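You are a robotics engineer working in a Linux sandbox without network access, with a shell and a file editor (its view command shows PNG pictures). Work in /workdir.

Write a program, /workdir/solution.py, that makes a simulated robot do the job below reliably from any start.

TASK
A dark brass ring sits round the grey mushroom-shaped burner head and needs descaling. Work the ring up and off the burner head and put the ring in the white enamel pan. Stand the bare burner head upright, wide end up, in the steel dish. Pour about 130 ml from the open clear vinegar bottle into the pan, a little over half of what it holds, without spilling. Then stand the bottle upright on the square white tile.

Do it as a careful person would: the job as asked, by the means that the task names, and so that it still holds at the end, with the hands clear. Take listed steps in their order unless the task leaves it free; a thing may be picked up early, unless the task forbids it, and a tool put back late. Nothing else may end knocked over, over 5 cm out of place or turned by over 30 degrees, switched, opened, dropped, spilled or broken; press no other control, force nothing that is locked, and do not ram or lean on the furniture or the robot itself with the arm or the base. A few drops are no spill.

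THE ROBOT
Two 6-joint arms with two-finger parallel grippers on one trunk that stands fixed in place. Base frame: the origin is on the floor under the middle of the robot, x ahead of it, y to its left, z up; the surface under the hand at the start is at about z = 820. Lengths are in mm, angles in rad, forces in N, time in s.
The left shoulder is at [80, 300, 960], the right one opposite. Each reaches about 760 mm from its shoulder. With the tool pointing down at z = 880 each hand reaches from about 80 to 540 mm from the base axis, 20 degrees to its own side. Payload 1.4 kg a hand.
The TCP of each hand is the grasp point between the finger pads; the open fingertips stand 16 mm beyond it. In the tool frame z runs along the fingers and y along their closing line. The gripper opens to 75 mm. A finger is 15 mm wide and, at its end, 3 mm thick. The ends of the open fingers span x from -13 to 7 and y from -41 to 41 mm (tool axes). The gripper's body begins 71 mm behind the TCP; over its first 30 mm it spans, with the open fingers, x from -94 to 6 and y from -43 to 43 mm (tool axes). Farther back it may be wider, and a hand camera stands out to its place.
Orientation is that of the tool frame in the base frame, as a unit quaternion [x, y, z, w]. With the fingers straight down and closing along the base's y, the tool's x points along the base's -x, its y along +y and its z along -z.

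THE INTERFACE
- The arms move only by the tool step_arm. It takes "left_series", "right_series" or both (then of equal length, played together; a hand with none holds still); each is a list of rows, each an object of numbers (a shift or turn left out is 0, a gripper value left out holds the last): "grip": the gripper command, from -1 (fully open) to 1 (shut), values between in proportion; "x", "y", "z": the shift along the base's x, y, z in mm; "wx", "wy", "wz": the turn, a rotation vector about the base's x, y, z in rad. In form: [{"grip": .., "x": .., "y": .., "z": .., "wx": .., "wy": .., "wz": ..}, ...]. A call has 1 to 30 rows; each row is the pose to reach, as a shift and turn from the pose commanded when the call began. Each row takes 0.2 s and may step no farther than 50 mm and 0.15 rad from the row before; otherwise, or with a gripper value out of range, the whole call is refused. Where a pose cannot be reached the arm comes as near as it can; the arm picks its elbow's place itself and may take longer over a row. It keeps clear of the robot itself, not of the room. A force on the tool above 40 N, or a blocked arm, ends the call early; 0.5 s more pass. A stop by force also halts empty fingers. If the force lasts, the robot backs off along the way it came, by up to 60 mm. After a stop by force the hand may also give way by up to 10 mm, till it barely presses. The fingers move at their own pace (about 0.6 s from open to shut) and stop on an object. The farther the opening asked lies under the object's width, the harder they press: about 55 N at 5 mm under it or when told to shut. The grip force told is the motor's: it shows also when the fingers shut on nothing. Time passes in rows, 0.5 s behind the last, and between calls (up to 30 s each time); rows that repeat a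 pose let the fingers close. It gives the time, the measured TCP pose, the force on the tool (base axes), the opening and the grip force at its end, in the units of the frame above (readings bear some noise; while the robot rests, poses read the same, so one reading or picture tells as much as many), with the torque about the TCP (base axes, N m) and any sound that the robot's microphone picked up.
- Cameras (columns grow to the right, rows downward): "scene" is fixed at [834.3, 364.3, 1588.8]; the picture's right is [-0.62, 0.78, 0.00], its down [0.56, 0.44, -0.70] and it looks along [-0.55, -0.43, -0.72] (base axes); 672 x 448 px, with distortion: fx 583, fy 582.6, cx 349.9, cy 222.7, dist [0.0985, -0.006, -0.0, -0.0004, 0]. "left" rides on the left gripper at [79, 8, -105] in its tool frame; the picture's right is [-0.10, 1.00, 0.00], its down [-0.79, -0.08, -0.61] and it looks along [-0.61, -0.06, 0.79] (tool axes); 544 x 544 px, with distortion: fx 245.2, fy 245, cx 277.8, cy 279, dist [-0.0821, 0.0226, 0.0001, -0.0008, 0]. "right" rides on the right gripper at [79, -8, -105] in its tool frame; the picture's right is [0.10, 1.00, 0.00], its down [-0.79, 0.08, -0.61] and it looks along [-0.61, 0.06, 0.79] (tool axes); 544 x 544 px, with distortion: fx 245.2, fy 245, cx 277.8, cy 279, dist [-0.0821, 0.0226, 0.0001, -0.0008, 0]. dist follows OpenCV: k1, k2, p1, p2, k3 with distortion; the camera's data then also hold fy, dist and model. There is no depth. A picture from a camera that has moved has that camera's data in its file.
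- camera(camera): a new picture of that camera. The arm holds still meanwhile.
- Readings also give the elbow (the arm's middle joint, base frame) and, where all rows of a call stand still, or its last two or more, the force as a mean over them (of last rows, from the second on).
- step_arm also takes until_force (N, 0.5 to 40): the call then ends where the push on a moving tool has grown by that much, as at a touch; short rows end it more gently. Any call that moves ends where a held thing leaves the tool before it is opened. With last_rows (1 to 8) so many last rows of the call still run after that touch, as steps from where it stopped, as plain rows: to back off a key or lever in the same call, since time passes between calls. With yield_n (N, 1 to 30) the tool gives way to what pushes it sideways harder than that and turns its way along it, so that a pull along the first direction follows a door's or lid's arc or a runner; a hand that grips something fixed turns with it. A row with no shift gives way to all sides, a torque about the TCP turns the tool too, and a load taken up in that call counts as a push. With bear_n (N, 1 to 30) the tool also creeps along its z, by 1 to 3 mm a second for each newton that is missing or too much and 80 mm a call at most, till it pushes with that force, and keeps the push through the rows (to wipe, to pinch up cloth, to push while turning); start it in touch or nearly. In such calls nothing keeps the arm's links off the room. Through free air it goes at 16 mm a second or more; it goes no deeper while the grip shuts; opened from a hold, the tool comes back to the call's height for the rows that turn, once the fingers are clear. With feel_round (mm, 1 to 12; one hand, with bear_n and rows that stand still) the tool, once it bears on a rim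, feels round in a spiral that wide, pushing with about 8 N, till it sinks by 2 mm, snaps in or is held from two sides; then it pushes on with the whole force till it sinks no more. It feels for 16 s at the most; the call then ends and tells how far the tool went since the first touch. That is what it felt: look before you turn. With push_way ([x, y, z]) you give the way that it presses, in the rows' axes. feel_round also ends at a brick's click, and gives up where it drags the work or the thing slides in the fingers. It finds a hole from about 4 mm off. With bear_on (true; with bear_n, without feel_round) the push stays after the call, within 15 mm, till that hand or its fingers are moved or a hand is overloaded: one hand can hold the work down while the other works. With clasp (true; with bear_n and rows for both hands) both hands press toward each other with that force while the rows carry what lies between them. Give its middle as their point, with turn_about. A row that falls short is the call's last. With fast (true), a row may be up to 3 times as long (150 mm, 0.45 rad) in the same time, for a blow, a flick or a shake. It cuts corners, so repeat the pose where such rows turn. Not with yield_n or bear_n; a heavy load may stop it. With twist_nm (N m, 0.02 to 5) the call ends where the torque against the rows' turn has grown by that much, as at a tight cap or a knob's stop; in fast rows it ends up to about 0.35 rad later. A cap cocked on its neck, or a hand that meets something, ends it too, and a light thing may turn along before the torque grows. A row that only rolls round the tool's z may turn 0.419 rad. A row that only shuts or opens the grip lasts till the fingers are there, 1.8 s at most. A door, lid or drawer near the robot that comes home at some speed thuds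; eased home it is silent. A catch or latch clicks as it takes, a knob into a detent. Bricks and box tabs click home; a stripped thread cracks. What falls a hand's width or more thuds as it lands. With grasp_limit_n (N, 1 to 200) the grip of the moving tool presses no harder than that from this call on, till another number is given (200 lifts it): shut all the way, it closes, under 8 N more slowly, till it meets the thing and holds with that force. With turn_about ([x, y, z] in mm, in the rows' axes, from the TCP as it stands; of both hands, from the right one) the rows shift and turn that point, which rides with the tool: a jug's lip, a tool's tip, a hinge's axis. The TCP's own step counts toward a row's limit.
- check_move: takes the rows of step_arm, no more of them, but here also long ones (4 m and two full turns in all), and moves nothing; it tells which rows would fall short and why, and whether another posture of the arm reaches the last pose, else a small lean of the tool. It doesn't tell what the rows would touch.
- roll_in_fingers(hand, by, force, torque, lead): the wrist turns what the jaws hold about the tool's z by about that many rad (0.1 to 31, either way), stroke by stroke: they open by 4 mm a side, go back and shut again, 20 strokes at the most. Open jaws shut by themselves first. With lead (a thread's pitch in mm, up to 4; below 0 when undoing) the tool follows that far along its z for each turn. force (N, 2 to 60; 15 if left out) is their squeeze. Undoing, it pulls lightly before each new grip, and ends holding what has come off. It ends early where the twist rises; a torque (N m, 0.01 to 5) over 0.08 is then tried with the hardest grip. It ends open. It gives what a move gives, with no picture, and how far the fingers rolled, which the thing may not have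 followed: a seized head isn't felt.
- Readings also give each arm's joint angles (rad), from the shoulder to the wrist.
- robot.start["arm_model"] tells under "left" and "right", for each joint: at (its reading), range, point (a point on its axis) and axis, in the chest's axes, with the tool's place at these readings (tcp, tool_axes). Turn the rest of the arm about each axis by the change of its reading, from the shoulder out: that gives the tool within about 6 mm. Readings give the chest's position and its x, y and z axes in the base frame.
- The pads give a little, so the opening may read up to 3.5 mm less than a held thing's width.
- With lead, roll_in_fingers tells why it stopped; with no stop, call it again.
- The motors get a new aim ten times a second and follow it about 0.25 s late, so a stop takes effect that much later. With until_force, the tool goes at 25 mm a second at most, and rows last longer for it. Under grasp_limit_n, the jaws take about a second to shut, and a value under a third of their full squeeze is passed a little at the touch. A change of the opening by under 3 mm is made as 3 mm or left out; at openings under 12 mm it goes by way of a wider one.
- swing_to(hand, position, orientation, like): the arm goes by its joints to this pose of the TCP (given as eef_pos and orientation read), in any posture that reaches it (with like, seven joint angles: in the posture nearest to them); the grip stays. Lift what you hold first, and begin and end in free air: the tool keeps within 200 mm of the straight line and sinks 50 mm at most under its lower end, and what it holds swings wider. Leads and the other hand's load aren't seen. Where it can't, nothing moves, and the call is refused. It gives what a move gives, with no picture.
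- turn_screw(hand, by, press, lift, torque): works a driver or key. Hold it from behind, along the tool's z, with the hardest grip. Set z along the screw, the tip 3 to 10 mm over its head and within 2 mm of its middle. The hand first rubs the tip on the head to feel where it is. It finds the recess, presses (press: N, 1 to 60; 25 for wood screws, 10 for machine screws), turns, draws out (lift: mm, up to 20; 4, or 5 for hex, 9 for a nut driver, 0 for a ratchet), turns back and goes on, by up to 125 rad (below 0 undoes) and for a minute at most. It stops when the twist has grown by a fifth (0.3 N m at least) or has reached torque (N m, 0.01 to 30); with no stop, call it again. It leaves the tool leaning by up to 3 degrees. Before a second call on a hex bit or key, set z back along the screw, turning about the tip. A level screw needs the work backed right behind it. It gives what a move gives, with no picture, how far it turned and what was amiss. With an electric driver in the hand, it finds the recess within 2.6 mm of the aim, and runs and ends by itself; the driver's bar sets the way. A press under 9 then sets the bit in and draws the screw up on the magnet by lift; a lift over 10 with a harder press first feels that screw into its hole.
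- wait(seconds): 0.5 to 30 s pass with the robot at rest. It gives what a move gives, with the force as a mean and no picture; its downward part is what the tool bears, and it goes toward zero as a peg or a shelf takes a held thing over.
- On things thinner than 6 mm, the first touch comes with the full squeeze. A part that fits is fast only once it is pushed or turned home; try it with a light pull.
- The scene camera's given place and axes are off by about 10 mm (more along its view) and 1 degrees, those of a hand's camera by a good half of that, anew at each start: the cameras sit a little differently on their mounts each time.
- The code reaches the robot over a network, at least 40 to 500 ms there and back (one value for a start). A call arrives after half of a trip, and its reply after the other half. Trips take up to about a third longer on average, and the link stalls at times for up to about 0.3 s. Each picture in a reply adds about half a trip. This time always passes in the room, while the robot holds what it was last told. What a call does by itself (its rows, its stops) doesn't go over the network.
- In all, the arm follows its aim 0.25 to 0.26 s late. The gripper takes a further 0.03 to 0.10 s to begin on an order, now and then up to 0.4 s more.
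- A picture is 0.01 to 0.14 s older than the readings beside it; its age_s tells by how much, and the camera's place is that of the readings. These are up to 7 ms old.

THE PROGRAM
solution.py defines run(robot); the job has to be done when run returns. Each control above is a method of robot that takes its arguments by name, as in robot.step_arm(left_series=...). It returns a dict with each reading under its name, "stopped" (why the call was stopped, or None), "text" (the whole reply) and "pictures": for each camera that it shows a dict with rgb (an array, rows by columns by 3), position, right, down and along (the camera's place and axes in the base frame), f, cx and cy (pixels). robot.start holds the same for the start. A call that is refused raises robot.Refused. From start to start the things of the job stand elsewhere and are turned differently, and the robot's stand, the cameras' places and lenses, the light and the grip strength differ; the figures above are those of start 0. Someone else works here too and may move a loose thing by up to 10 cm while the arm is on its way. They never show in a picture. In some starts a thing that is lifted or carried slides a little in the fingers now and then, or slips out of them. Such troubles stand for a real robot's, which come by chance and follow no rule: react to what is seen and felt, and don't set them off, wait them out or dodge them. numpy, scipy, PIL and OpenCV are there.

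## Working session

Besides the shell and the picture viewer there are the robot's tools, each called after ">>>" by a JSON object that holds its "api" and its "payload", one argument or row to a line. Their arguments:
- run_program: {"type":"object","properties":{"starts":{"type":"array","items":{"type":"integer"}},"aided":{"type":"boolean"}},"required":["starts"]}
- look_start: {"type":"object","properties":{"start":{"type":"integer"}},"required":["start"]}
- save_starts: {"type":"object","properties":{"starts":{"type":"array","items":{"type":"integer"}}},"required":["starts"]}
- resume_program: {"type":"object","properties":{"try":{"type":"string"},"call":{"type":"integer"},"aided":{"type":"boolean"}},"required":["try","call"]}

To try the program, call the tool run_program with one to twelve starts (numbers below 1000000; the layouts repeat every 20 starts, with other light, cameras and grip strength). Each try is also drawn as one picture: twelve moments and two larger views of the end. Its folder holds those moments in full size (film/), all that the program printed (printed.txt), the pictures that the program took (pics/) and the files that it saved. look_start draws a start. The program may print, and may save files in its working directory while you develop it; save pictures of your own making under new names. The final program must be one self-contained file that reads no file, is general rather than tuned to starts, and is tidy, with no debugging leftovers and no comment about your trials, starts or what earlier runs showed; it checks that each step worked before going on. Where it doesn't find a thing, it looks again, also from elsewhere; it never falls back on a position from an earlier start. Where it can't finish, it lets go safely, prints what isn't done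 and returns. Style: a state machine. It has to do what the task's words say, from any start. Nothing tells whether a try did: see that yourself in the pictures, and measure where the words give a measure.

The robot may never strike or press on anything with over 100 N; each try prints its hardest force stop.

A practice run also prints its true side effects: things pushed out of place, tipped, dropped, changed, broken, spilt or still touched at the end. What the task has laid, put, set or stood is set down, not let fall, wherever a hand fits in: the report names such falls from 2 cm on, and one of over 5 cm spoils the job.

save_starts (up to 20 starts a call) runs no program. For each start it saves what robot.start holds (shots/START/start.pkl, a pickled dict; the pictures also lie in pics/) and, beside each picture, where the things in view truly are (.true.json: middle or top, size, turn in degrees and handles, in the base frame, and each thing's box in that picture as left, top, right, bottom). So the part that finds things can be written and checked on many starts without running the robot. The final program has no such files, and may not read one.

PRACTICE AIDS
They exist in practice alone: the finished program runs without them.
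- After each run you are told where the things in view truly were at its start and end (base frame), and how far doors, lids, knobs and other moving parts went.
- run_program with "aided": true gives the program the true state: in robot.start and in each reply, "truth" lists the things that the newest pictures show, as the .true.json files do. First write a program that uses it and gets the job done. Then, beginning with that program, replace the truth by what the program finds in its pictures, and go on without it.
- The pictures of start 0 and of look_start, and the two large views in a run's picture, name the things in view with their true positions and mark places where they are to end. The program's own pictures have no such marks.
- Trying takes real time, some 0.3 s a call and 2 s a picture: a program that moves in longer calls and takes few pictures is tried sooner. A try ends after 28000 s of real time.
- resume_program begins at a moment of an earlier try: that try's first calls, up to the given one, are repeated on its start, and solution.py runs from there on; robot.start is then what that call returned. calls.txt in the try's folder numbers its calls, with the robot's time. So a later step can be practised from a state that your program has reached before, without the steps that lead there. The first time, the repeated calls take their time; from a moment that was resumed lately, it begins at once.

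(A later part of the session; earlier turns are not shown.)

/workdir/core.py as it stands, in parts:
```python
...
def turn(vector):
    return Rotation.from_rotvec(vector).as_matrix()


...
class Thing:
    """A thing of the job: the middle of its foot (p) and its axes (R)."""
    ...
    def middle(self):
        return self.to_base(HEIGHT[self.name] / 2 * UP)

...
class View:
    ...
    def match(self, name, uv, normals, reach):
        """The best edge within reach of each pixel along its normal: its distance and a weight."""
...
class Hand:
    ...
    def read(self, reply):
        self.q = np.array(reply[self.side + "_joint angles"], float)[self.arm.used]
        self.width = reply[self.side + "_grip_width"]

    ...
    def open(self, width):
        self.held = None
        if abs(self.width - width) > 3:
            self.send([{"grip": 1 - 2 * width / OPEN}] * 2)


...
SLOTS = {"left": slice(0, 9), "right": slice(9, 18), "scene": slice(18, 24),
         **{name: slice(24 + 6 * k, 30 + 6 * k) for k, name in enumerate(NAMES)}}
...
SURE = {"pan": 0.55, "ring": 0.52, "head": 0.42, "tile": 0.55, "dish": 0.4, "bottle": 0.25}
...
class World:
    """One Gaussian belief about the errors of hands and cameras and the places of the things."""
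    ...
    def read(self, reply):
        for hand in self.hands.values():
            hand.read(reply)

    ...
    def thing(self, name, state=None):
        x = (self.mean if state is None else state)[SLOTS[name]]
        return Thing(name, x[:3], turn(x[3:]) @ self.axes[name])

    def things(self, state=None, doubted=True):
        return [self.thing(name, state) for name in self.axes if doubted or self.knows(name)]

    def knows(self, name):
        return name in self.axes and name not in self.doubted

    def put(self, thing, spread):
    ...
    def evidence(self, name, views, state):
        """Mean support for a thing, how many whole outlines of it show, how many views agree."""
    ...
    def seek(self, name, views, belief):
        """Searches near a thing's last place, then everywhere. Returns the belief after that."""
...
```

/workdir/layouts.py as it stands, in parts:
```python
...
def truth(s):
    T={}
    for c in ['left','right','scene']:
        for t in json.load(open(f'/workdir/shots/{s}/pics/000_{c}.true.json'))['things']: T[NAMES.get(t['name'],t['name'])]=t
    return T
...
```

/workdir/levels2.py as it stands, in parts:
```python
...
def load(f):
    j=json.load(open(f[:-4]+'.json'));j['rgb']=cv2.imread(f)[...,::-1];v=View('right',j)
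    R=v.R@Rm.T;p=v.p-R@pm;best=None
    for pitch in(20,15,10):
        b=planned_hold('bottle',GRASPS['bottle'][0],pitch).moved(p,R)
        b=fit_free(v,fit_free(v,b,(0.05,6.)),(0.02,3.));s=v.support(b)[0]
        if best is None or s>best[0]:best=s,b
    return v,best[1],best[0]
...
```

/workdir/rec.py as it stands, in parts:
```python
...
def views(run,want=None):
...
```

```bash
cd /workdir; cat p3_world.py; cat rec.py; cat t_fallen.py; cat t_why.py
```

```text
# ----------------------------------------------------------------------------------- world

NAMES = ("pan", "ring", "head", "tile", "dish", "bottle")
SLOTS = {"left": slice(0, 9), "right": slice(9, 18), "scene": slice(18, 24),
         **{name: slice(24 + 6 * k, 30 + 6 * k) for k, name in enumerate(NAMES)}}
HAND_SPREAD = np.r_[np.radians([0.7, 0.5, 0.5, 1.5, 1.5, 1.5]), 2.0, 2.0, 3.0]
HAND_DRIFT = np.r_[np.radians([0.03, 0.05, 0.05, 0.15, 0.15, 0.15]), 0.6, 0.6, 0.6]
SCENE_SPREAD = np.r_[np.radians([1.0, 1.0, 1.0]), 12.0, 12.0, 12.0]
THING_DRIFT = np.array([0.6, 0.6, 0.0, 0.0, 0.0, 0.005])
SURE = {"pan": 0.55, "ring": 0.52, "head": 0.42, "tile": 0.55, "dish": 0.4, "bottle": 0.25}
REFUTED = 0.8           # share of SURE under which a known thing is doubted
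CUBE = np.array(list(itertools.product((-1.0, 1.0), repeat=3)))


class World:
    """One Gaussian belief about the errors of hands and cameras and the places of the things."""

    def __init__(self, robot):
        self.robot = robot
        self.hands = {side: Hand(robot, side, self.read) for side in ("left", "right")}
        self.mean = np.zeros(24 + 6 * len(NAMES))
        self.covariance = np.diag(np.r_[HAND_SPREAD, HAND_SPREAD, SCENE_SPREAD,
                                        np.ones(6 * len(NAMES))] ** 2)
        self.axes = {}          # of each thing that has been found; its state is a place and a turn
        self.ring_lifted = False
        self.doubted = set()    # things that are no longer seen where they were
        self.views = {}         # the last view of each camera
        self.mounts = {side: [] for side in self.hands}
        self.given_mount = {}
        for side in self.hands:
            view = View(side, robot.start["pictures"][side])
            R = Rotation.from_quat(robot.start[side + "_orientation"]).as_matrix()
            self.given_mount[side] = ((view.p - robot.start[side + "_eef_pos"]) @ R, R.T @ view.R)
            self.find_mount(view)

    def read(self, reply):
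        for hand in self.hands.values():
            hand.read(reply)

    def other(self, hand):
        return self.hands["left" if hand.side == "right" else "right"]

    def thing(self, name, state=None):
        x = (self.mean if state is None else state)[SLOTS[name]]
        return Thing(name, x[:3], turn(x[3:]) @ self.axes[name])

    def things(self, state=None, doubted=True):
        return [self.thing(name, state) for name in self.axes if doubted or self.knows(name)]

    def knows(self, name):
        return name in self.axes and name not in self.doubted

    def put(self, thing, spread):
        slot = SLOTS[thing.name]
        loose = (0.01, 1e-4, 1e-4, 0.1) if thing.stands() else (5.0, 0.13, 0.13, 0.13)
        self.mean[slot] = *thing.p, 0, 0, 0
        self.covariance[slot, :] = self.covariance[:, slot] = 0
        self.covariance[slot, slot] = np.diag(np.square((spread, spread, *loose)))
        self.axes[thing.name] = thing.R
        self.doubted.discard(thing.name)

    def let_go(self, thing, spread):
        """Notes where a thing has left the fingers: it will stand there, or lie on its side."""
        spot = floor_under(thing.name, thing.middle(), self.things())
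        tilt = ON_SIDE.get(thing.name, 0.0) if thing.tilt() > 45 else 0.0
        self.put(laid(thing.name, spot, tilt, bearing_of(thing.R[:, 2])), spread)

    def ringed(self):
        """Whether the ring sits round the head, which is then hard to make out."""
        if not (self.knows("ring") and self.ring_lifted):
            return self.knows("ring")
        ring = self.thing("ring")
        return ("head" in self.axes and ring.middle()[2] < TABLE + 45
                and flat_distance(self.thing("head").p, ring.middle()) < 20)

    def take_up(self, name):
        """Strikes a thing that has been gripped; what stood within it may have been pushed."""
        if name == "ring" and self.ringed():
            self.let_go(Thing("head", self.thing("ring").middle()), 5.0)
        self.ring_lifted |= name == "ring"
        self.doubted.discard(name)
        del self.axes[name]

    def find_mount(self, view):
        """Tells from the outline of the fingers how a hand's camera truly sits."""
        hand, (p, R) = self.hands[view.camera], self.given_mount[view.camera]
        fingers = Fingers(hand.width)

        def model(x):
            return (p + x[3:], R @ turn(x[:3])), [fingers]

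        spread = np.array([0.006, 0.006, 0.006, 5.0, 3.0, 5.0])
        self.mounts[hand.side].append(fit(view, model, np.zeros(6), np.diag(spread ** 2))[0])
        hand.mount = model(np.median(self.mounts[hand.side], 0))[0]

    def picture(self, camera):
        """A new view, with the robot's own parts blanked out."""
        picture = self.robot.camera(camera=camera)["pictures"][camera]
        view, slot = View(camera, picture), SLOTS[camera]
        if camera == "scene":
            p0, R0 = view.p, view.R
            view.placed = lambda x: (p0 + x[slot][3:], R0 @ turn(x[slot][:3]))
        else:
            owner = self.hands[camera]
            if not owner.held and len(self.mounts[camera]) < 3:
                self.find_mount(View(camera, picture))
            q, mount = owner.q, owner.mount

            def placed(x):
                p, R = owner.pose_at(q, x[slot])
                return p + R @ mount[0], R @ mount[1]

            view.placed = placed
        view.p, view.R = view.placed(self.mean)
        for hand in self.hands.values():
            p, R = hand.pose()
            for part in (*hand.finger_points(hand.width), BODY):
                view.blank_out(part @ R.T + p, 4)
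            if hand.side != camera:
                joints = np.vstack([hand.arm.chain(hand.q)[2][1:5], p + R @ (-44, 0, -120)])
                for ends in zip(joints, joints[1:]):
                    view.blank_out(np.vstack([end + 32 * CUBE for end in ends]), 4)
                view.blank_out(p + (hand.mount[0] + 18 * CUBE) @ R.T, 4)
            if hand.held:
                view.blockers.append(hand.held.moved(p, R))
        self.views[camera] = view
        return view

    def absorb(self, views):
        """The belief after these views; the stored one stays as it is."""
        drift = np.r_[HAND_DRIFT, HAND_DRIFT, 0.02 * SCENE_SPREAD, np.tile(THING_DRIFT, len(NAMES))]
        mean, covariance = self.mean, self.covariance + np.diag(drift ** 2)
        if self.things(doubted=False):
            for view in views:
                mean, covariance = fit(view, lambda x: (view.placed(x), self.things(x, False)),
                                       mean, covariance)
        return mean, covariance

    def evidence(self, name, views, state):
        """Mean support for a thing, how many whole outlines of it show, how many views agree."""
        things = self.things(state, False)
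        marks = []
        for view in views:
            view.p, view.R = view.placed(state)
            marks.append(view.support(self.thing(name, state), things))
        support, share = np.array(marks).T
        agreeing = np.sum((share > 0.25) & (support > REFUTED * SURE[name]))
        return support @ share / max(share.sum(), 1e-6), share.sum(), agreeing

    def look(self, cameras, sought=NAMES):
        """Takes pictures, checks the known things in them and searches for missing ones."""
        self.views.clear()
        views = [self.picture(camera) for camera in cameras]
        belief = self.absorb(views)
        evidence = {name: self.evidence(name, views, belief[0])
                    for name in NAMES if self.knows(name)}
        gone = {name for name, (support, seen, _) in evidence.items()
                if seen > 0.3 and support < REFUTED * SURE[name]}
        if self.ringed() and "ring" not in gone:
            gone.discard("head")
        if gone:
            self.doubted |= gone
            belief = self.absorb(views)
        in_hand = [hand.held.name for hand in self.hands.values() if hand.held]
        for name in sought:
            if not self.knows(name) and name not in in_hand:
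                belief = self.seek(name, views, belief)
        self.mean, self.covariance = belief
        for side, hand in self.hands.items():
            hand.error = self.mean[SLOTS[side]].copy()
        for view in views:
            view.p, view.R = view.placed(self.mean)

    def seek(self, name, views, belief):
        """Searches near a thing's last place, then everywhere. Returns the belief after that."""
        if name == "head" and self.ringed():
            self.let_go(Thing("head", self.thing("ring", belief[0]).middle()), 5.0)
            return self.absorb(views)
        areas, fallen = [BENCH], name in self.axes and name in FALLEN
        spread = 15.0 if len(self.axes) < 2 else 6.0
        if name in self.axes:
            areas.insert(0, [(c - 140, c + 140) for c in self.thing(name).p[:2]])
        for area in areas:
            for view in views:
                view.p, view.R = view.placed(belief[0])
            trials = []
            for found in search(views, name, area, self.things(belief[0], False), fallen):
                world = self.twin()
                world.put(found, spread)
                trial = world.absorb(views)
                support, seen, agreeing = world.evidence(name, views, trial[0])
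                if (seen > 0.25 * len(views) and support > SURE[name] + 0.03
                        and agreeing >= (2 if fallen else 1)):
                    trials.append((support * seen / (seen + 0.35), found, trial))
            if trials:
                _, found, trial = max(trials, key=lambda entry: entry[0])
                self.put(found, spread)
                return trial
        return belief

    def twin(self):
        """A world with a belief of its own, to try a guess in."""
        world = copy.copy(self)
        world.mean, world.covariance, world.axes, world.doubted = copy.deepcopy(
            (self.mean, self.covariance, self.axes, self.doubted))
        return world

    def glance(self, camera, name):
        """A view laid on the things that stand flat and firm, or None if this one is gone."""
        view = self.picture(camera)
        p, R = view.p, view.R
        marks = [thing for thing in self.things(doubted=False) if thing.name in FLOOR]
        fit(view, lambda x: ((p + x[3:], R @ turn(x[:3])), marks), np.zeros(6),
            np.diag(np.repeat((0.008, 3.0), 3) ** 2))
        return view if view.support(self.thing(name), marks)[0] > REFUTED * SURE[name] else None

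    def check_hold(self, hand):
        """Measures in the hand's last view how the held thing lies in the fingers."""
        view, (p, R) = self.views[hand.side], hand.pose()
        thing = fit_free(view, hand.held.moved(p, R), (0.06, 4.0))
        if view.support(thing)[0] > SURE[thing.name]:
            hand.held = thing.moved(-p @ R, R.T)
import pickle,cv2,numpy as np
from core import *
np.set_printoptions(precision=1,suppress=True,linewidth=200)
def views(run,want=None):
    st,calls,ex=pickle.load(open(f'runs/{run}/rec.pkl','rb'));V=[]
    import glob,os
    files=sorted([f for f in glob.glob(f'runs/{run}/pics/*.png') if not os.path.basename(f).startswith('000')],key=lambda f:int(os.path.basename(f).split('_')[0]))
    cams=[i for i,c in enumerate(calls) if c[0]=='camera'];fn=dict(zip(cams,files))
    for e in ex:
        if 'p' not in e or (want and e['call']+1 not in want):continue
        pic=calls[e['call']][2]['pictures'][e['cam']]
        if 'rgb' not in pic:pic={**pic,'rgb':cv2.imread(fn[e['call']])[...,::-1]}
        v=View(e['cam'],pic);v.p,v.R,v.free=e['p'],e['R'],e['free'] if e['free'].shape[-1]>100 and e['free'].ndim==2 else cv2.imdecode(e['free'],0);v.rgb=pic['rgb'];v.tag=e['tag'];v.call=e['call']+1
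        v.things={n:Thing(n,p,R) for n,p,R in e['things']};v.held={n:Thing(n,p,R) for n,p,R in e['held']};v.clock=e['clock'];v.truth=e['truth'];v.doubted=e['doubted'];V.append(v)
    return V
def drawn(v,gamma=1.):
    im=np.ascontiguousarray(((v.rgb[...,::-1]/255.)**gamma*255).astype(np.uint8));T=[*v.things.values(),*v.held.values()]
    for t in T:
        l,_,_=v.edges(t,T,7.)
        for u in v.project(t.to_base(l)):cv2.circle(im,tuple(int(round(x)) for x in u),0,(0,0,255) if t.name not in v.doubted else (255,0,255),1)
    if v.camera!='scene':im=np.ascontiguousarray(im[::-1,::-1])
    cv2.putText(im,f'{v.call} {v.tag} {v.camera}',(3,14),0,.5,(0,255,255),1);return im
if __name__=='__main__':
    import sys
    V={v.call:v for v in views(sys.argv[1],list(map(int,sys.argv[2:])))};ims=[drawn(V[int(c)]) for c in sys.argv[2:]]
    ims=[cv2.copyMakeBorder(i,0,544-i.shape[0],0,672-i.shape[1],0) if any(j.shape[1]>544 for j in ims) else i for i in ims];n=min(3,len(ims))
    while len(ims)%n:ims.append(ims[0]*0)
    cv2.imwrite('v/a.png',np.vstack([np.hstack(ims[i:i+n]) for i in range(0,len(ims),n)]))
from rec import *
import time,sys,core
def merit(vs,t,T):
    a,b=np.sum([v.scan(t,np.zeros((1,3)),T) for v in vs],0);return float((a/(b+.35))[0])
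S=[]
for run in ('009_start25','009_start23'):
    V=[v for v in views(run) if v.call>60][:12]
    S+=[(run,V[k:k+3]) for k in (0,3,6)]
for cue in ((0,0,0,.6,.4),(0,0,0,1,0)):
  core.CUES['head']=cue
  for run,vs in S:
    T=[t for n,t in vs[0].things.items() if n!='head'];c=vs[0].things['head'].p
    t0=time.time();f=search(vs,'head',[(x-168,x+168) for x in c[:2]],T,True);g=search(vs,'head',[(x-168,x+168) for x in c[:2]],T);h=search(vs,'head',[(560,730),(-150,100)],T,True)
    print(run,f.middle()-vs[0].truth['head']['centre'],'tilt %.0f yaw %.0f'%(f.tilt(),np.degrees(bearing_of(f.R[:,2]))),'merit %.2f upright %.2f (%d off) false %.2f'%(merit(vs,f,T),merit(vs,g,T),flat_distance(g.p,f.middle()),merit(vs,h,T)),[int(100*v.support(fit_free(v,f,(.1,3),T),T)[0]) for v in vs],'%.1fs'%(time.time()-t0))
from t_plan import *
def why(n,x,y,tilt,yaw,held=None):
    j=setup(n);w=j.world;w.ring_lifted=True;w.put(Thing('ring',w.thing('pan').p+4*UP),1)
    t=laid('head',floor_under('head',np.array([x,y,0.]),w.things()),tilt,np.radians(yaw));w.put(t,1);T=Transfer(w,'head','dish');print('##',n,x,y,tilt,yaw,'dish',w.thing('dish').p[:2],'stops',sorted({tuple(p.middle()[:2].round().tolist()) for _,p in T.stopovers}))
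    if held:
        h=Hold(w.hands['left'],GRASPS['head'][2],held);h0=Hold(w.hands['left'],GRASPS['head'][2],planned_hold('head',GRASPS['head'][2],-45));print(h0.held.p)
        for hh in(h0,h):print([round(max(o()[0] for _,o in T.spins(hh,p,((0,40),(0,20),(0,0),(0,25)),('head',)))/5+6,1) for _,p in T.stopovers if not p.stands()])
        return
    for c,h in T.holds:
        if h.grasp is GRASPS['head'][0]:continue
        opts=[o() for _,o in T.spins(h,t,((0,h.grasp.up),(0,h.grasp.up/2),(0,0),(0,25)),('head',))];m=max(o[0] for o in opts)
        if m>-200:print('  ',h.hand.side[0],GRASPS['head'].index(h.grasp),round(np.degrees(np.arctan2(-h.held.R[2,2],-h.held.R[0,2]))),'room %.1f'%(m/5+6),[round(T.place(h,k)[0]) for k in range(3)] if m>-30 else '',end=';')
    print()
why(7,488,-81,180,0)
h=planned_hold('head',GRASPS['head'][2],-50.4);h.p=np.array([-5.2,1.2,.4]);why(13,534,189,180,0,h)
```

```bash
cd /workdir; python rec.py 024_start11 60 61 62 63 64 65; sed -n '/DROP/,$p' runs/024_start11/log.txt | head -30 | cut -c1-260; sed -n '/DROP/,$p' runs/024_start6/log.txt | grep -v glide | head -30 | cut -c1-260
```

```text
[55 76s] DROP head 6 14 roll 1.5
[56 88s] STOPPED (harness) the held thing left the tool
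[56 88s] TROUBLE (harness) the held thing left the tool
[56 88s] == recover head
[58 92s]   glide l 1 [442.7 106.7 981.7] err [1.4 0.  1.9] [-0.1 -0.4 -0. ]
[58 92s] == survey head
[59 94s]   glide l 1 [ 369.2  217.3 1060. ] err [0.3 0.6 4. ] [-0.5 -0.3  0.4]
[62 94s] look srl pan +3+2 82:10/78:10/77:10 | tile +5+2 88:10/93:10/93:10 | dish +2+0 80:10/71:9/88:10 | bottle +4+3 38:9/62:10/62:5 | ring +2+1 88:10/89:6/90:6 | head +2+2(t177/0 z-3) 55:5/47:9/35:6
[62 94s] == choose head
[62 94s] == approach head
[62 94s] NOGRASP
[62 94s] TROUBLE no hand can bring the head to the dish
[62 94s] == recover head
[62 94s] == survey head
[65 94s] look srl pan +3+2 82:10/78:10/78:10 | tile +5+2 89:10/94:10/94:10 | dish +2+0 80:10/71:9/88:10 | bottle +4+3 37:9/63:10/65:5 | ring +2+1 88:10/88:6/90:6 | head +2+2(t177/0 z-3) 54:6/45:9/34:6
[65 94s] == choose head
[65 94s] == approach head
[65 94s] NOGRASP
[65 94s] TROUBLE no hand can bring the head to the dish
[65 94s] == recover head
[65 94s] == survey head
[68 94s] look srl pan +3+2 82:10/78:10/77:10 | tile +5+2 89:10/93:10/93:10 | dish +2+0 81:10/70:9/88:10 | bottle +4+3 38:9/62:10/64:5 | ring +2+1 88:10/88:6/90:6 | head +2+2(t177/0 z-3) 54:5/48:9/36:6
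[68 94s] == choose head
[68 94s] == approach head
[68 94s] NOGRASP
[68 94s] TROUBLE no hand can bring the head to the dish
[68 94s] == recover head
[68 94s] == survey head
[71 94s] look srl pan +3+2 82:10/78:10/77:10 | tile +5+2 89:10/93:10/93:10 | dish +2+0 82:10/70:9/86:10 | bottle +4+3 38:9/62:10/65:5 | ring +2+1 88:10/88:6/90:6 | head +2+2(t177/0 z-3) 50:6/47:9/34:6
[71 94s] == choose head
[56 82s] DROP head 2 12 roll 1.3
[57 92s] STOPPED (harness) the held thing left the tool
[57 92s] TROUBLE (harness) the held thing left the tool
[57 92s] == recover head
[59 96s] == survey head
[63 99s] look srl pan +4-1 83:10/73:10/67:10 | tile +4+0 91:5/94:10/92:10 | dish +5-1 86:10/61:10/87:10 | bottle +4-0 48:10/66:10/67:6 | ring +4-1 91:10/86:6/92:6 | head? +14-18 12:4/15:9/7:9
[68 134s] look srl pan +4-1 84:10/78:10/74:10 | tile +5-0 91:5/93:2/93:10 | dish +5-1 86:10/75:10/84:6 | bottle +4-0 50:10/60:10/65:9 | ring +4-1 90:10/89:6/92:6 | head? +14-18 5:4/12:9/1:8
[73 169s] look srl pan +3-1 83:10/69:5/78:9 | tile +4-0 91:5/93:2/- | dish +5-1 86:10/-/90:9 | bottle +3-1 50:10/63:10/60:5 | ring +3-2 91:10/86:5/91:6 | head? +14-18 7:4/-/4:9
[78 207s] look srl pan +3-1 84:10/77:10/74:10 | tile +3-0 91:5/94:5/91:10 | dish +4-2 86:10/57:10/85:5 | bottle +3-1 49:10/64:10/61:10 | ring +3-2 90:10/88:6/92:7 | head? +14-18 9:4/12:9/1:8
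[78 207s] TROUBLE the head is not to be seen
[78 207s] == recover head
[78 207s] == survey head
[83 242s] look srl pan +3-2 83:10/73:10/68:10 | tile +3-0 91:5/94:10/91:10 | dish +4-2 86:10/58:10/85:10 | bottle +3-1 49:10/67:10/67:6 | ring +2-2 91:10/85:6/92:6 | head? +14-18 9:4/14:9/1:9
[88 277s] look srl pan +3-2 84:10/79:10/76:10 | tile +3-0 91:5/92:2/93:10 | dish +4-2 86:10/74:10/85:6 | bottle +3-1 51:10/61:10/64:9 | ring +2-2 90:10/88:6/92:7 | head? +14-18 13:4/7:9/0:8
[93 313s] look srl pan +2-2 82:10/68:5/78:10 | tile +3-0 91:5/95:2/- | dish +4-2 85:10/-/88:9 | bottle +2-1 51:10/63:10/63:5 | ring +2-2 91:10/86:5/91:6 | head? +14-18 11:4/-/2:9
[98 351s] look srl pan +2-2 84:10/77:10/76:10 | tile +2-0 91:5/93:5/92:10 | dish +4-2 86:10/62:10/87:5 | bottle +2-1 48:10/63:10/61:10 | ring +2-2 91:10/89:6/92:7 | head? +14-18 5:4/12:9/6:8
[98 351s] TROUBLE the head is not to be seen
[98 351s] == recover head
[98 351s] == survey head
[103 386s] look srl pan +2-2 84:10/73:10/73:9 | tile +2-0 91:5/94:10/91:10 | dish +3-2 86:10/63:9/85:10 | bottle +2-1 48:10/66:10/67:6 | ring +1-2 91:10/85:6/92:6 | head +3+3(t7/0 z+1) 46:6/56:9/53:9
[103 386s] == choose head
[103 386s] == approach head
[103 386s] grasp head [501.6 111.8 846.1] t7 right g0 p40 sw13
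[107 411s] look slr pan +2-1 84:10/74:9/82:10 | tile +3+0 91:5/90:6/- | dish +4-1 85:10/85:10/59:9 | bottle +2-1 49:10/-/- | ring +2-1 90:10/93:6/- | head +3+2(t4/0 z+1) 50:6/64:9/50:9
[111 414s] look slr pan +2-1 83:10/74:9/52:9 | tile +3+0 91:5/61:8/- | dish +4-1 85:10/85:10/48:4 | bottle +3-0 50:10/-/- | ring +2-1 90:10/92:6/- | head +3+1(t3/0 z+1) 48:6/61:9/49:10
[111 414s] == take head
[114 418s]   settle r err [ 1.  -0.8  0.1] [-0.   0.1 -0.1]
[116 422s]   settle r err [-0.4  0.8  0.1] [0.2 0.3 0.3]
[117 423s]   shut 46.4
[117 423s] == lift head
```

View /workdir/v/a.png

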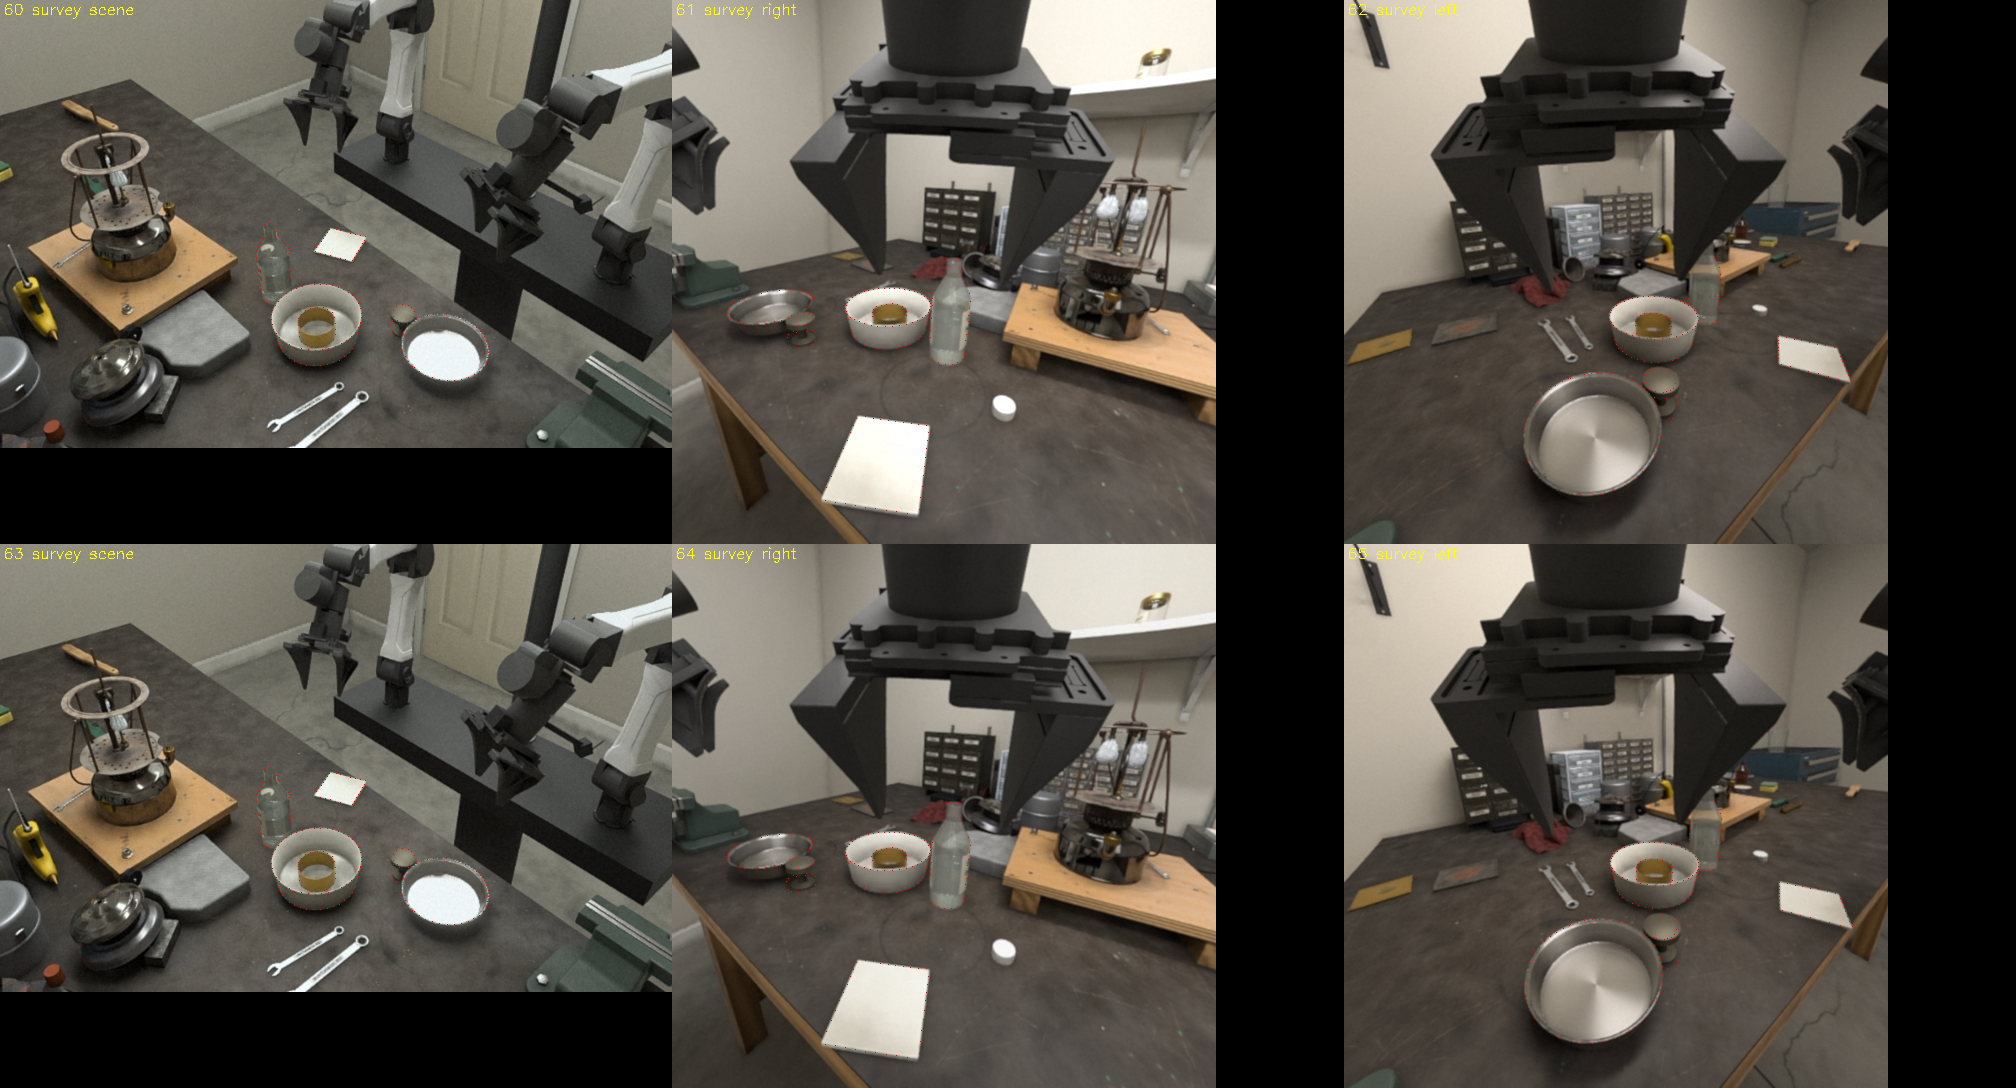

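```bash
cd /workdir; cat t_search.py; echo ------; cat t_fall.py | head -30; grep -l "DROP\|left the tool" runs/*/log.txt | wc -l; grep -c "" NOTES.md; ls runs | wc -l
```

```text
"""t_search.py name RUN:call ... : search near truth in recorded looks, then multi-view refit"""
from rec import *
import sys,time
def refit(V,t,others):
    m=np.zeros(6);C=np.diag(np.square((6,6,5,.13,.13,.13) if not t.stands() else (6,6,.01,1e-4,1e-4,.1)))
    mk=lambda x:Thing(t.name,t.p+x[:3],turn(x[3:])@t.R)
    for v in V:
        cam=(v.p,v.R);m,C=fit(v,lambda x:(cam,[mk(x)]),m,C,others)
    return mk(m)
if __name__=='__main__':
  name=sys.argv[1]
  for a in sys.argv[2:]:
    run,c=a.split(':');c=int(c);V=views(run,range(c,c+12))[:3];tr=V[-1].truth[name]
    others=[t for n,t in V[-1].things.items() if n!=name and n not in V[-1].doubted]
    for area in ([(x-130,x+150) for x in tr['centre'][:2]],BENCH):
        t0=time.time();f=search(V,name,area,others,True);dt=time.time()-t0;g=refit(V,f,others)
        print(a,'%.0fs'%dt,'found',f.middle()-tr['centre'],round(f.tilt()),'refit',g.middle()-tr['centre'],round(g.tilt()),'true',tr.get('tilt'),['%.2f:%.1f'%v.support(g,others) for v in V])
------
from t_plan import *
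core.STEPS=STEPS[:2]
seed=int(sys.argv[1]);name=sys.argv[2];rng=np.random.default_rng(seed)
for k in range(int(sys.argv[3])):
    n=rng.integers(20);j=setup(n);w=j.world;w.ring_lifted=True;j.dose.done=True
    b=w.thing('head').p;tg=w.thing({'head':'dish','ring':'pan'}[name])
    if name=='head':w.put(Thing('ring',w.thing('pan').p+4*UP),1);j.placed.add('ring')
    else:core.STEPS=STEPS[:1]
    while 1:
        inside=rng.random()<.5
        spot=tg.p+heading(rng.uniform(0,7))*rng.uniform(10,50) if inside else b+(tg.p-b)*rng.uniform(-.2,.7)+np.r_[rng.normal(size=2)*55,0]
        tilt=rng.choice([84,84,84,84,180,0,36] if name=='head' else [90,90,90,0,30])
        t=laid(name,floor_under(name,spot,w.things()),tilt,rng.uniform(0,7))
        P=t.to_base(np.vstack([r*heading(np.arange(24)*np.pi/12)+z*UP for r,z in np.vstack(PROFILES[name])]))
        d=min(o.distance(P).min() for o in w.things() if o.name!=name)
        if d>-.5 and spot[0]>b[0]-120:break
    if len(sys.argv)>4:
        while 1:
            t=laid(name,b*[1,1,0]+[rng.uniform(20,52),rng.normal()*10,TABLE],rng.uniform(0,40),rng.normal()*1.+np.pi*rng.integers(2));t=t.shifted(dropped(t,np.zeros((1,3)),w.things())[0]);tilt=t.tilt()
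            if t.middle()[2]>880:break
    w.put(t,1);j.begin=j.choose;t0=time.time();j.run()
    print(n,'in' if inside else 'out',t.middle()[:2].round(),'t%d y%.0f'%(tilt,np.degrees(bearing_of(t.R[:,2]))),*out,'%.0fs'%(time.time()-t0),flush=True)
34
23
123
```

```bash
cd /workdir; cat > mk_cases.py <<'E'
import glob,re,pickle,sys
from rec import *
C=[]
for f in sorted(glob.glob('runs/*/log.txt')):
    run=f.split('/')[1];L=open(f).read().split('\n');name=None;want=[];n=0
    for l in L:
        m=re.match(r'\[(\d+) \d+s\] (.*)',l)
        if not m:continue
        c,t=int(m[1]),m[2]
        if t.startswith('== recover'):name=t.split()[2];n=0
        elif t.startswith('== take'):name=None
        elif name in('ring','head') and t.startswith('look') and len(t.split()[1])==3 and n<2:want.append((name,c));n+=1
    if not want:continue
    try:V=views(run,{c-k for _,c in want for k in range(3)})
    except Exception as e:print(run,'ERR',repr(e)[:80]);continue
    for name,c in want:
        vs=[v for v in V if c-2<=v.call<=c]
        if len(vs)<3 or name not in vs[-1].truth or name in vs[-1].held:continue
        tr=vs[-1].truth[name]
        for v in vs:v.image=None;v.rgb=np.ascontiguousarray(v.rgb)
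        C.append((run,c,name,np.array(tr['centre']),tr.get('tilt'),vs));print(run,c,name,np.round(tr['centre']),tr.get('tilt'),end=' | ')
pickle.dump(C,open('cases.pkl','wb'));print(len(C))
E
python mk_cases.py
```

```text
009_start23 67 head [470. 142. 857.] 84 | 009_start23 72 head [470. 142. 857.] 84 | 009_start23 89 head [470. 142. 857.] 84 | 009_start23 94 head [470. 142. 857.] 84 | 009_start23 111 head [470. 142. 857.] 84 | 009_start23 116 head [470. 142. 857.] 84 | 009_start23 133 head [470. 142. 857.] 84 | 009_start23 138 head [470. 142. 857.] 84 | 009_start23 155 head [470. 142. 857.] 84 | 009_start23 160 head [470. 142. 857.] 84 | 009_start23 177 head [470. 142. 857.] 84 | 009_start23 182 head [470. 142. 857.] 84 | 009_start23 199 head [470. 142. 857.] 84 | 009_start23 204 head [470. 142. 857.] 84 | 009_start23 221 head [470. 142. 857.] 84 | 009_start23 226 head [470. 142. 857.] 84 | 009_start23 243 head [470. 142. 857.] 84 | 009_start23 248 head [470. 142. 857.] 84 | 009_start23 265 head [470. 142. 857.] 84 | 009_start23 270 head [470. 142. 857.] 84 | 009_start25 66 head [495. 132. 843.] 84 | 009_start25 71 head [495. 132. 843.] 84 | 009_start25 88 head [495. 132. 843.] 84 | 009_start25 93 head [495. 132. 843.] 84 | 009_start25 110 head [495. 132. 843.] 84 | 009_start25 115 head [495. 132. 843.] 84 | 009_start25 132 head [495. 132. 843.] 84 | 009_start25 137 head [495. 132. 843.] 84 | 009_start25 154 head [495. 132. 843.] 84 | 009_start25 159 head [495. 132. 843.] 84 | 009_start25 176 head [495. 132. 843.] 84 | 009_start25 181 head [495. 132. 843.] 84 | 009_start25 198 head [495. 132. 843.] 84 | 009_start25 203 head [495. 132. 843.] 84 | 009_start25 220 head [495. 132. 843.] 84 | 009_start25 225 head [495. 132. 843.] 84 | 009_start25 242 head [495. 132. 843.]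 84 | 009_start25 247 head [495. 132. 843.] 84 | 009_start25 264 head [495. 132. 843.] 84 | 009_start25 269 head [495. 132. 843.] 84 | 013_start30 28 ring [503.  -2. 837.] 0 | 013_start30 32 ring [503.  -2. 837.] 0 | 013_start31 61 head [471.  72. 845.] 0 | 013_start31 65 head [471.  72. 845.] 0 | 014_start0 30 ring [550.  -2. 892.] 13 | 014_start0 34 ring [550.  -2. 892.] 13 | 014_start0 148 head [468.  93. 845.] 0 | 014_start0 152 head [468.  93. 845.] 0 | 014_start11 32 ring [498.   1. 890.] 33 | 014_start11 37 ring [498.   1. 890.] 33 | 014_start11 95 ring [498.   1. 890.] 33 | 014_start11 100 ring [498.   1. 890.] 33 | 014_start11 115 ring [498.   1. 890.] 33 | 014_start11 120 ring [498.   1. 890.] 33 | 014_start11 135 ring [498.   1. 890.] 33 | 014_start11 140 ring [498.   1. 890.] 33 | 014_start12 32 ring [550.   9. 857.] 90 | 014_start12 36 ring [550.   9. 857.] 90 | 014_start12 124 head [443.  47. 845.] 0 | 014_start12 128 head [443.  47. 845.] 0 | 014_start15 29 ring [547. -93. 890.] 36 | 014_start15 34 ring [547. -93. 890.] 36 | 014_start15 39 ring [547. -93. 890.] 36 | 014_start15 42 ring [547. -93. 890.] 36 | 014_start15 45 ring [547. -93. 890.] 36 | 014_start4 29 ring [554.  -2. 837.] 0 | 014_start4 33 ring [554.  -2. 837.] 0 | 014_start4 96 head [563. 114. 845.] 0 | 014_start4 100 head [563. 114. 845.] 0 | 014_start9 32 ring [570. -94. 890.] 5 | 014_start9 37 ring [570. -94. 890.] 5 | 014_start9 147 ring [570. -94. 890.] 5 | 014_start9 152 ring [570. -94. 890.] 5 | 014_start9 186 ring [570. -94. 890.] 5 | 014_start9 191 ring [570. -94. 890.] 5 | 014_start9 206 ring [570. -94. 890.] 5 | 014_start9 211 ring [570. -94. 890.] 5 | 015_start0 25 ring [501.  -1. 837.] 0 | 015_start0 29 ring [501.  -1. 837.] 0 | 015_start0 48 ring [536.   2. 891.] 6 | 015_start0 52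 ring [536.   2. 891.] 6 | 015_start0 108 head [517. 107. 843.] 84 | 015_start0 113 head [517. 107. 843.] 84 | 015_start0 134 head [576. 155. 843.] 84 | 015_start0 139 head [576. 155. 843.] 84 | 015_start0 144 head [576. 155. 843.] 84 | 015_start0 147 head [576. 155. 843.] 84 | 015_start0 150 head [576. 155. 843.] 84 | 015_start11 28 ring [498.   0. 890.] 34 | 015_start11 32 ring [498.   0. 890.] 34 | 015_start11 87 head [434. 156. 866.] 36 | 015_start11 92 head [434. 156. 866.] 36 | 015_start11 107 head [434. 156. 866.] 36 | 015_start11 112 head [434. 156. 866.] 36 | 015_start11 127 head [434. 156. 866.] 36 | 015_start11 132 head [434. 156. 866.] 36 | 015_start11 147 head [434. 156. 866.] 36 | 015_start11 152 head [434. 156. 866.] 36 | 015_start15 28 ring [658. -83. 841.] 180 | 015_start15 32 ring [658. -83. 841.] 180 | 015_start15 90 head [481.  14. 843.] 84 | 015_start15 95 head [481.  14. 843.] 84 | 015_start15 132 head [-375.  565.   23.] 84 | 015_start15 136 head [-375.  565.   23.] 84 | 015_start15 160 head [-375.  565.   23.] 84 | 015_start15 165 head [-375.  565.   23.] 84 | 015_start15 208 head [-375.  565.   23.] 84 | 015_start15 213 head [-375.  565.   23.] 84 | 015_start17 32 ring [489. -13. 853.] 90 | 015_start17 36 ring [489. -13. 853.] 90 | 015_start17 141 head [509. 120. 859.] 0 | 015_start17 146 head [509. 120. 859.] 0 | 015_start2 29 ring [589.   4. 857.] 90 | 015_start2 33 ring [589.   4. 857.] 90 | 015_start2 57 head [527.  28. 845.] 180 | 015_start2 63 head [527.  28. 845.] 180 | 015_start5 30 ring [598.  12. 891.] 11 | 015_start5 34 ring [598.  12. 891.] 11 | 015_start5 90 head [549.  77. 845.] 0 | 015_start5 94 head [549.  77. 845.] 0 | 015_start7 34 ring [613. -31. 841.] 180 | 015_start7 38 ring [613. -31. 841.] 180 | 015_start7 100 head [352.  75.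 857.] 84 | 015_start7 105 head [352.  75. 857.] 84 | 015_start7 117 head [ 367.  209. 1048.] 119 | 015_start7 122 head [ 410.  105. 1055.] 129 | 015_start7 137 head [ 371.  208. 1049.] 120 | 015_start7 142 head [ 413.  105. 1055.] 129 | 015_start7 157 head [ 372.  209. 1048.] 121 | 015_start7 162 head [ 413.  105. 1054.] 130 | 015_start7 177 head [ 372.  209. 1049.] 121 | 015_start7 182 head [ 414.  104. 1056.] 131 | 015_start9 30 ring [601. -90. 892.] 13 | 015_start9 34 ring [601. -90. 892.] 13 | 015_start9 94 head [512. -43. 859.] 0 | 015_start9 99 head [512. -43. 859.] 0 | 016_start10 33 ring [499.  56. 857.] 53 | 016_start10 37 ring [499.  56. 857.] 53 | 016_start10 133 head [485.  91. 848.] 9 | 016_start10 137 head [485.  91. 848.] 9 | 016_start11 31 ring [585.  46. 857.] 90 | 016_start11 36 ring [585.  46. 857.] 90 | 016_start11 125 head [442. 178. 859.] 0 | 016_start11 130 head [442. 178. 859.] 0 | 016_start13 28 ring [574. -41. 890.] 5 | 016_start13 32 ring [574. -41. 890.] 5 | 016_start13 131 head [535. 188. 859.] 180 | 016_start13 137 head [535. 188. 859.] 180 | 016_start15 30 ring [ 616. -115.  841.] 0 | 016_start15 34 ring [ 616. -115.  841.] 0 | 016_start15 54 ring [666. -38. 841.] 0 | 016_start15 58 ring [666. -38. 841.] 0 | 016_start15 121 head [481.   4. 845.] 0 | 016_start15 126 head [481.   4. 845.] 0 | 016_start19 29 ring [432.  36. 837.] 180 | 016_start19 33 ring [432.  36. 837.] 180 | 016_start19 91 head [421. 166. 857.] 84 | 016_start19 96 head [421. 166. 857.] 84 | 016_start3 25 ring [547.   3. 837.] 0 | 016_start3 29 ring [547.   3. 837.] 0 | 016_start3 48 ring [488. -13. 853.] 90 | 016_start3 53 ring [488. -13. 853.] 90 | 016_start3 145 head [522.  40. 845.] 0 | 016_start3 150 head [522.  40. 845.] 0 | 016_start7 37 ring [613. -55. 841.] 180 | 016_start7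 41 ring [613. -55. 841.] 180 | 016_start7 102 head [488. -81. 845.] 180 | 016_start7 105 head [488. -81. 845.] 180 | 016_start7 108 head [488. -81. 845.] 180 | 016_start7 111 head [488. -81. 845.] 180 | 016_start8 32 ring [690. -18. 857.] 90 | 016_start8 36 ring [690. -18. 857.] 90 | 016_start8 56 head [606.  35. 843.] 84 | 016_start8 61 head [606.  35. 843.] 84 | 017_start31 28 ring [453.   0. 837.] 0 | 017_start31 32 ring [453.   0. 837.] 0 | 017_start31 46 ring [456. -15. 837.] 0 | 017_start31 50 ring [456. -15. 837.] 0 | 017_start43 27 ring [549.  -4. 837.] 0 | 017_start43 31 ring [549.  -4. 837.] 0 | 017_start43 40 ring [549.  -4. 837.] 0 | 017_start43 44 ring [549.  -4. 837.] 0 | 024_start0 63 head [492.  45. 845.] 0 | 024_start0 67 head [492.  45. 845.] 0 | 024_start11 62 head [451. 107. 845.] 0 | 024_start11 65 head [451. 107. 845.] 0 | 024_start11 68 head [451. 107. 845.] 0 | 024_start11 71 head [451. 107. 845.] 0 | 024_start17 64 head [492. -10. 845.] 0 | 024_start17 69 head [492. -10. 845.] 0 | 024_start2 75 head [514. 215. 859.] 180 | 024_start2 81 head [514. 215. 859.] 180 | 024_start6 63 head [499. 109. 845.] 0 | 024_start6 68 head [499. 109. 845.] 0 | 024_start6 83 head [499. 109. 845.] 0 | 024_start6 88 head [499. 109. 845.] 0 | 024_start6 103 head [499. 109. 845.] 0 | 024_start6 107 head [499. 109. 845.] 0 | 198
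```

```bash
cd /workdir; cat > t_seek.py <<'E'
"""offline: World.seek on recorded looks at fallen things. t_seek.py part nparts [name]"""
import pickle,sys,time,core
from core import *
cv2.setNumThreads(1)
def cases():
    C=pickle.load(open('cases.pkl','rb'));cnt=collections.Counter();out=[]
    for c in C:
        k=c[0],c[2],tuple(c[3].round());cnt[k]+=1
        if cnt[k]<=(4 if c[0]=='024_start6' else 1) and 800<c[3][2]<950:out.append(c)
    return out
def world(case):
    run,c,name,centre,tilt,vs=case
    w=World.__new__(World);w.mean=np.zeros(60);w.covariance=np.diag(np.r_[np.tile([.002]*3+[1.]*6,2),[.002]*3+[1.]*3,np.ones(36)]**2);w.axes={};w.doubted=set();w.ring_lifted=True
    for n,t in vs[-1].things.items():
        if n!=name and n not in vs[-1].doubted:w.put(t,1.)
    rng=np.random.default_rng(c);w.put(Thing(name,np.r_[centre[:2]+rng.uniform(-50,50,2),820]),30);w.doubted.add(name)
    for v in vs:
        v.image=cv2.GaussianBlur(np.asarray(v.rgb,np.float32)/255,(0,0),.7);v._maps={}
        v.placed=lambda x,p=v.p,R=v.R,s=SLOTS[v.camera]:(p+x[s][3:6],R@turn(x[s][:3]))
    return w
def judge(case,w,b):
    run,c,name,centre,tilt,vs=case
    if not w.knows(name):return 'MISS'
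    t=w.thing(name,b[0]);d=np.linalg.norm(t.middle()-centre);e=abs(t.tilt()-tilt)
    if name=='ring':e=min(e,abs(180-t.tilt()-tilt))
    return ('ok' if d<11 and e<12 else 'BAD')+' %.0fmm t%.0f/%d s%.2f'%(d,t.tilt(),tilt,w.evidence(name,vs,b[0])[0])
if __name__=='__main__':
    k,n=map(int,sys.argv[1:3]);good=tot=0;T=time.process_time()
    for case in [c for c in cases() if len(sys.argv)<4 or c[2]==sys.argv[3]][k::n]:
        w=world(case);t0=time.process_time();b=w.seek(case[2],case[5],(w.mean,w.covariance));r=judge(case,w,b);tot+=1;good+=r.startswith('ok')
        if not r.startswith('ok') or float(r.split('s')[-1])<SURE[case[2]]+.07:print(*case[:3],r,'%.0fs'%(time.process_time()-t0),flush=True)
        for v in case[5]:v.image=None;v._maps={}
    print('good',good,'of',tot,'cpu each %.1f'%((time.process_time()-T)/tot))
E
export OMP_NUM_THREADS=1 OPENBLAS_NUM_THREADS=1; (python t_seek.py 0 2 > /tmp/a.txt 2>&1 & python t_seek.py 1 2 > /tmp/b.txt 2>&1; wait); cat /tmp/a.txt /tmp/b.txt
```

```text
Still running in the background as job /tmp/bash_jobs.1000/3c25aef82555 (pid 8403).
```

```bash
cat /tmp/a.txt /tmp/b.txt
```

```text
014_start12 124 head BAD 11mm t0/0 s0.51 20s
015_start0 134 head MISS 53s
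015_start5 90 head BAD 13mm t0/0 s0.61 18s
016_start15 54 ring BAD 11mm t0/0 s0.86 9s
016_start7 102 head MISS 47s
016_start8 56 head MISS 47s
024_start0 63 head BAD 3mm t14/0 s0.48 20s
024_start17 64 head BAD 16mm t0/0 s0.48 22s
024_start6 63 head MISS 50s
good 21 of 30 cpu each 19.9
013_start31 61 head ok 8mm t0/0 s0.48 21s
015_start0 108 head ok 4mm t83/84 s0.46 22s
015_start15 28 ring BAD 12mm t0/180 s0.85 10s
015_start5 30 ring BAD 14mm t4/11 s0.83 10s
015_start7 34 ring BAD 14mm t0/180 s0.91 9s
016_start15 30 ring BAD 11mm t0/0 s0.86 11s
016_start15 121 head BAD 11mm t1/0 s0.65 18s
016_start7 37 ring BAD 14mm t0/180 s0.90 9s
024_start6 68 head MISS 53s
good 23 of 30 cpu each 14.5
```

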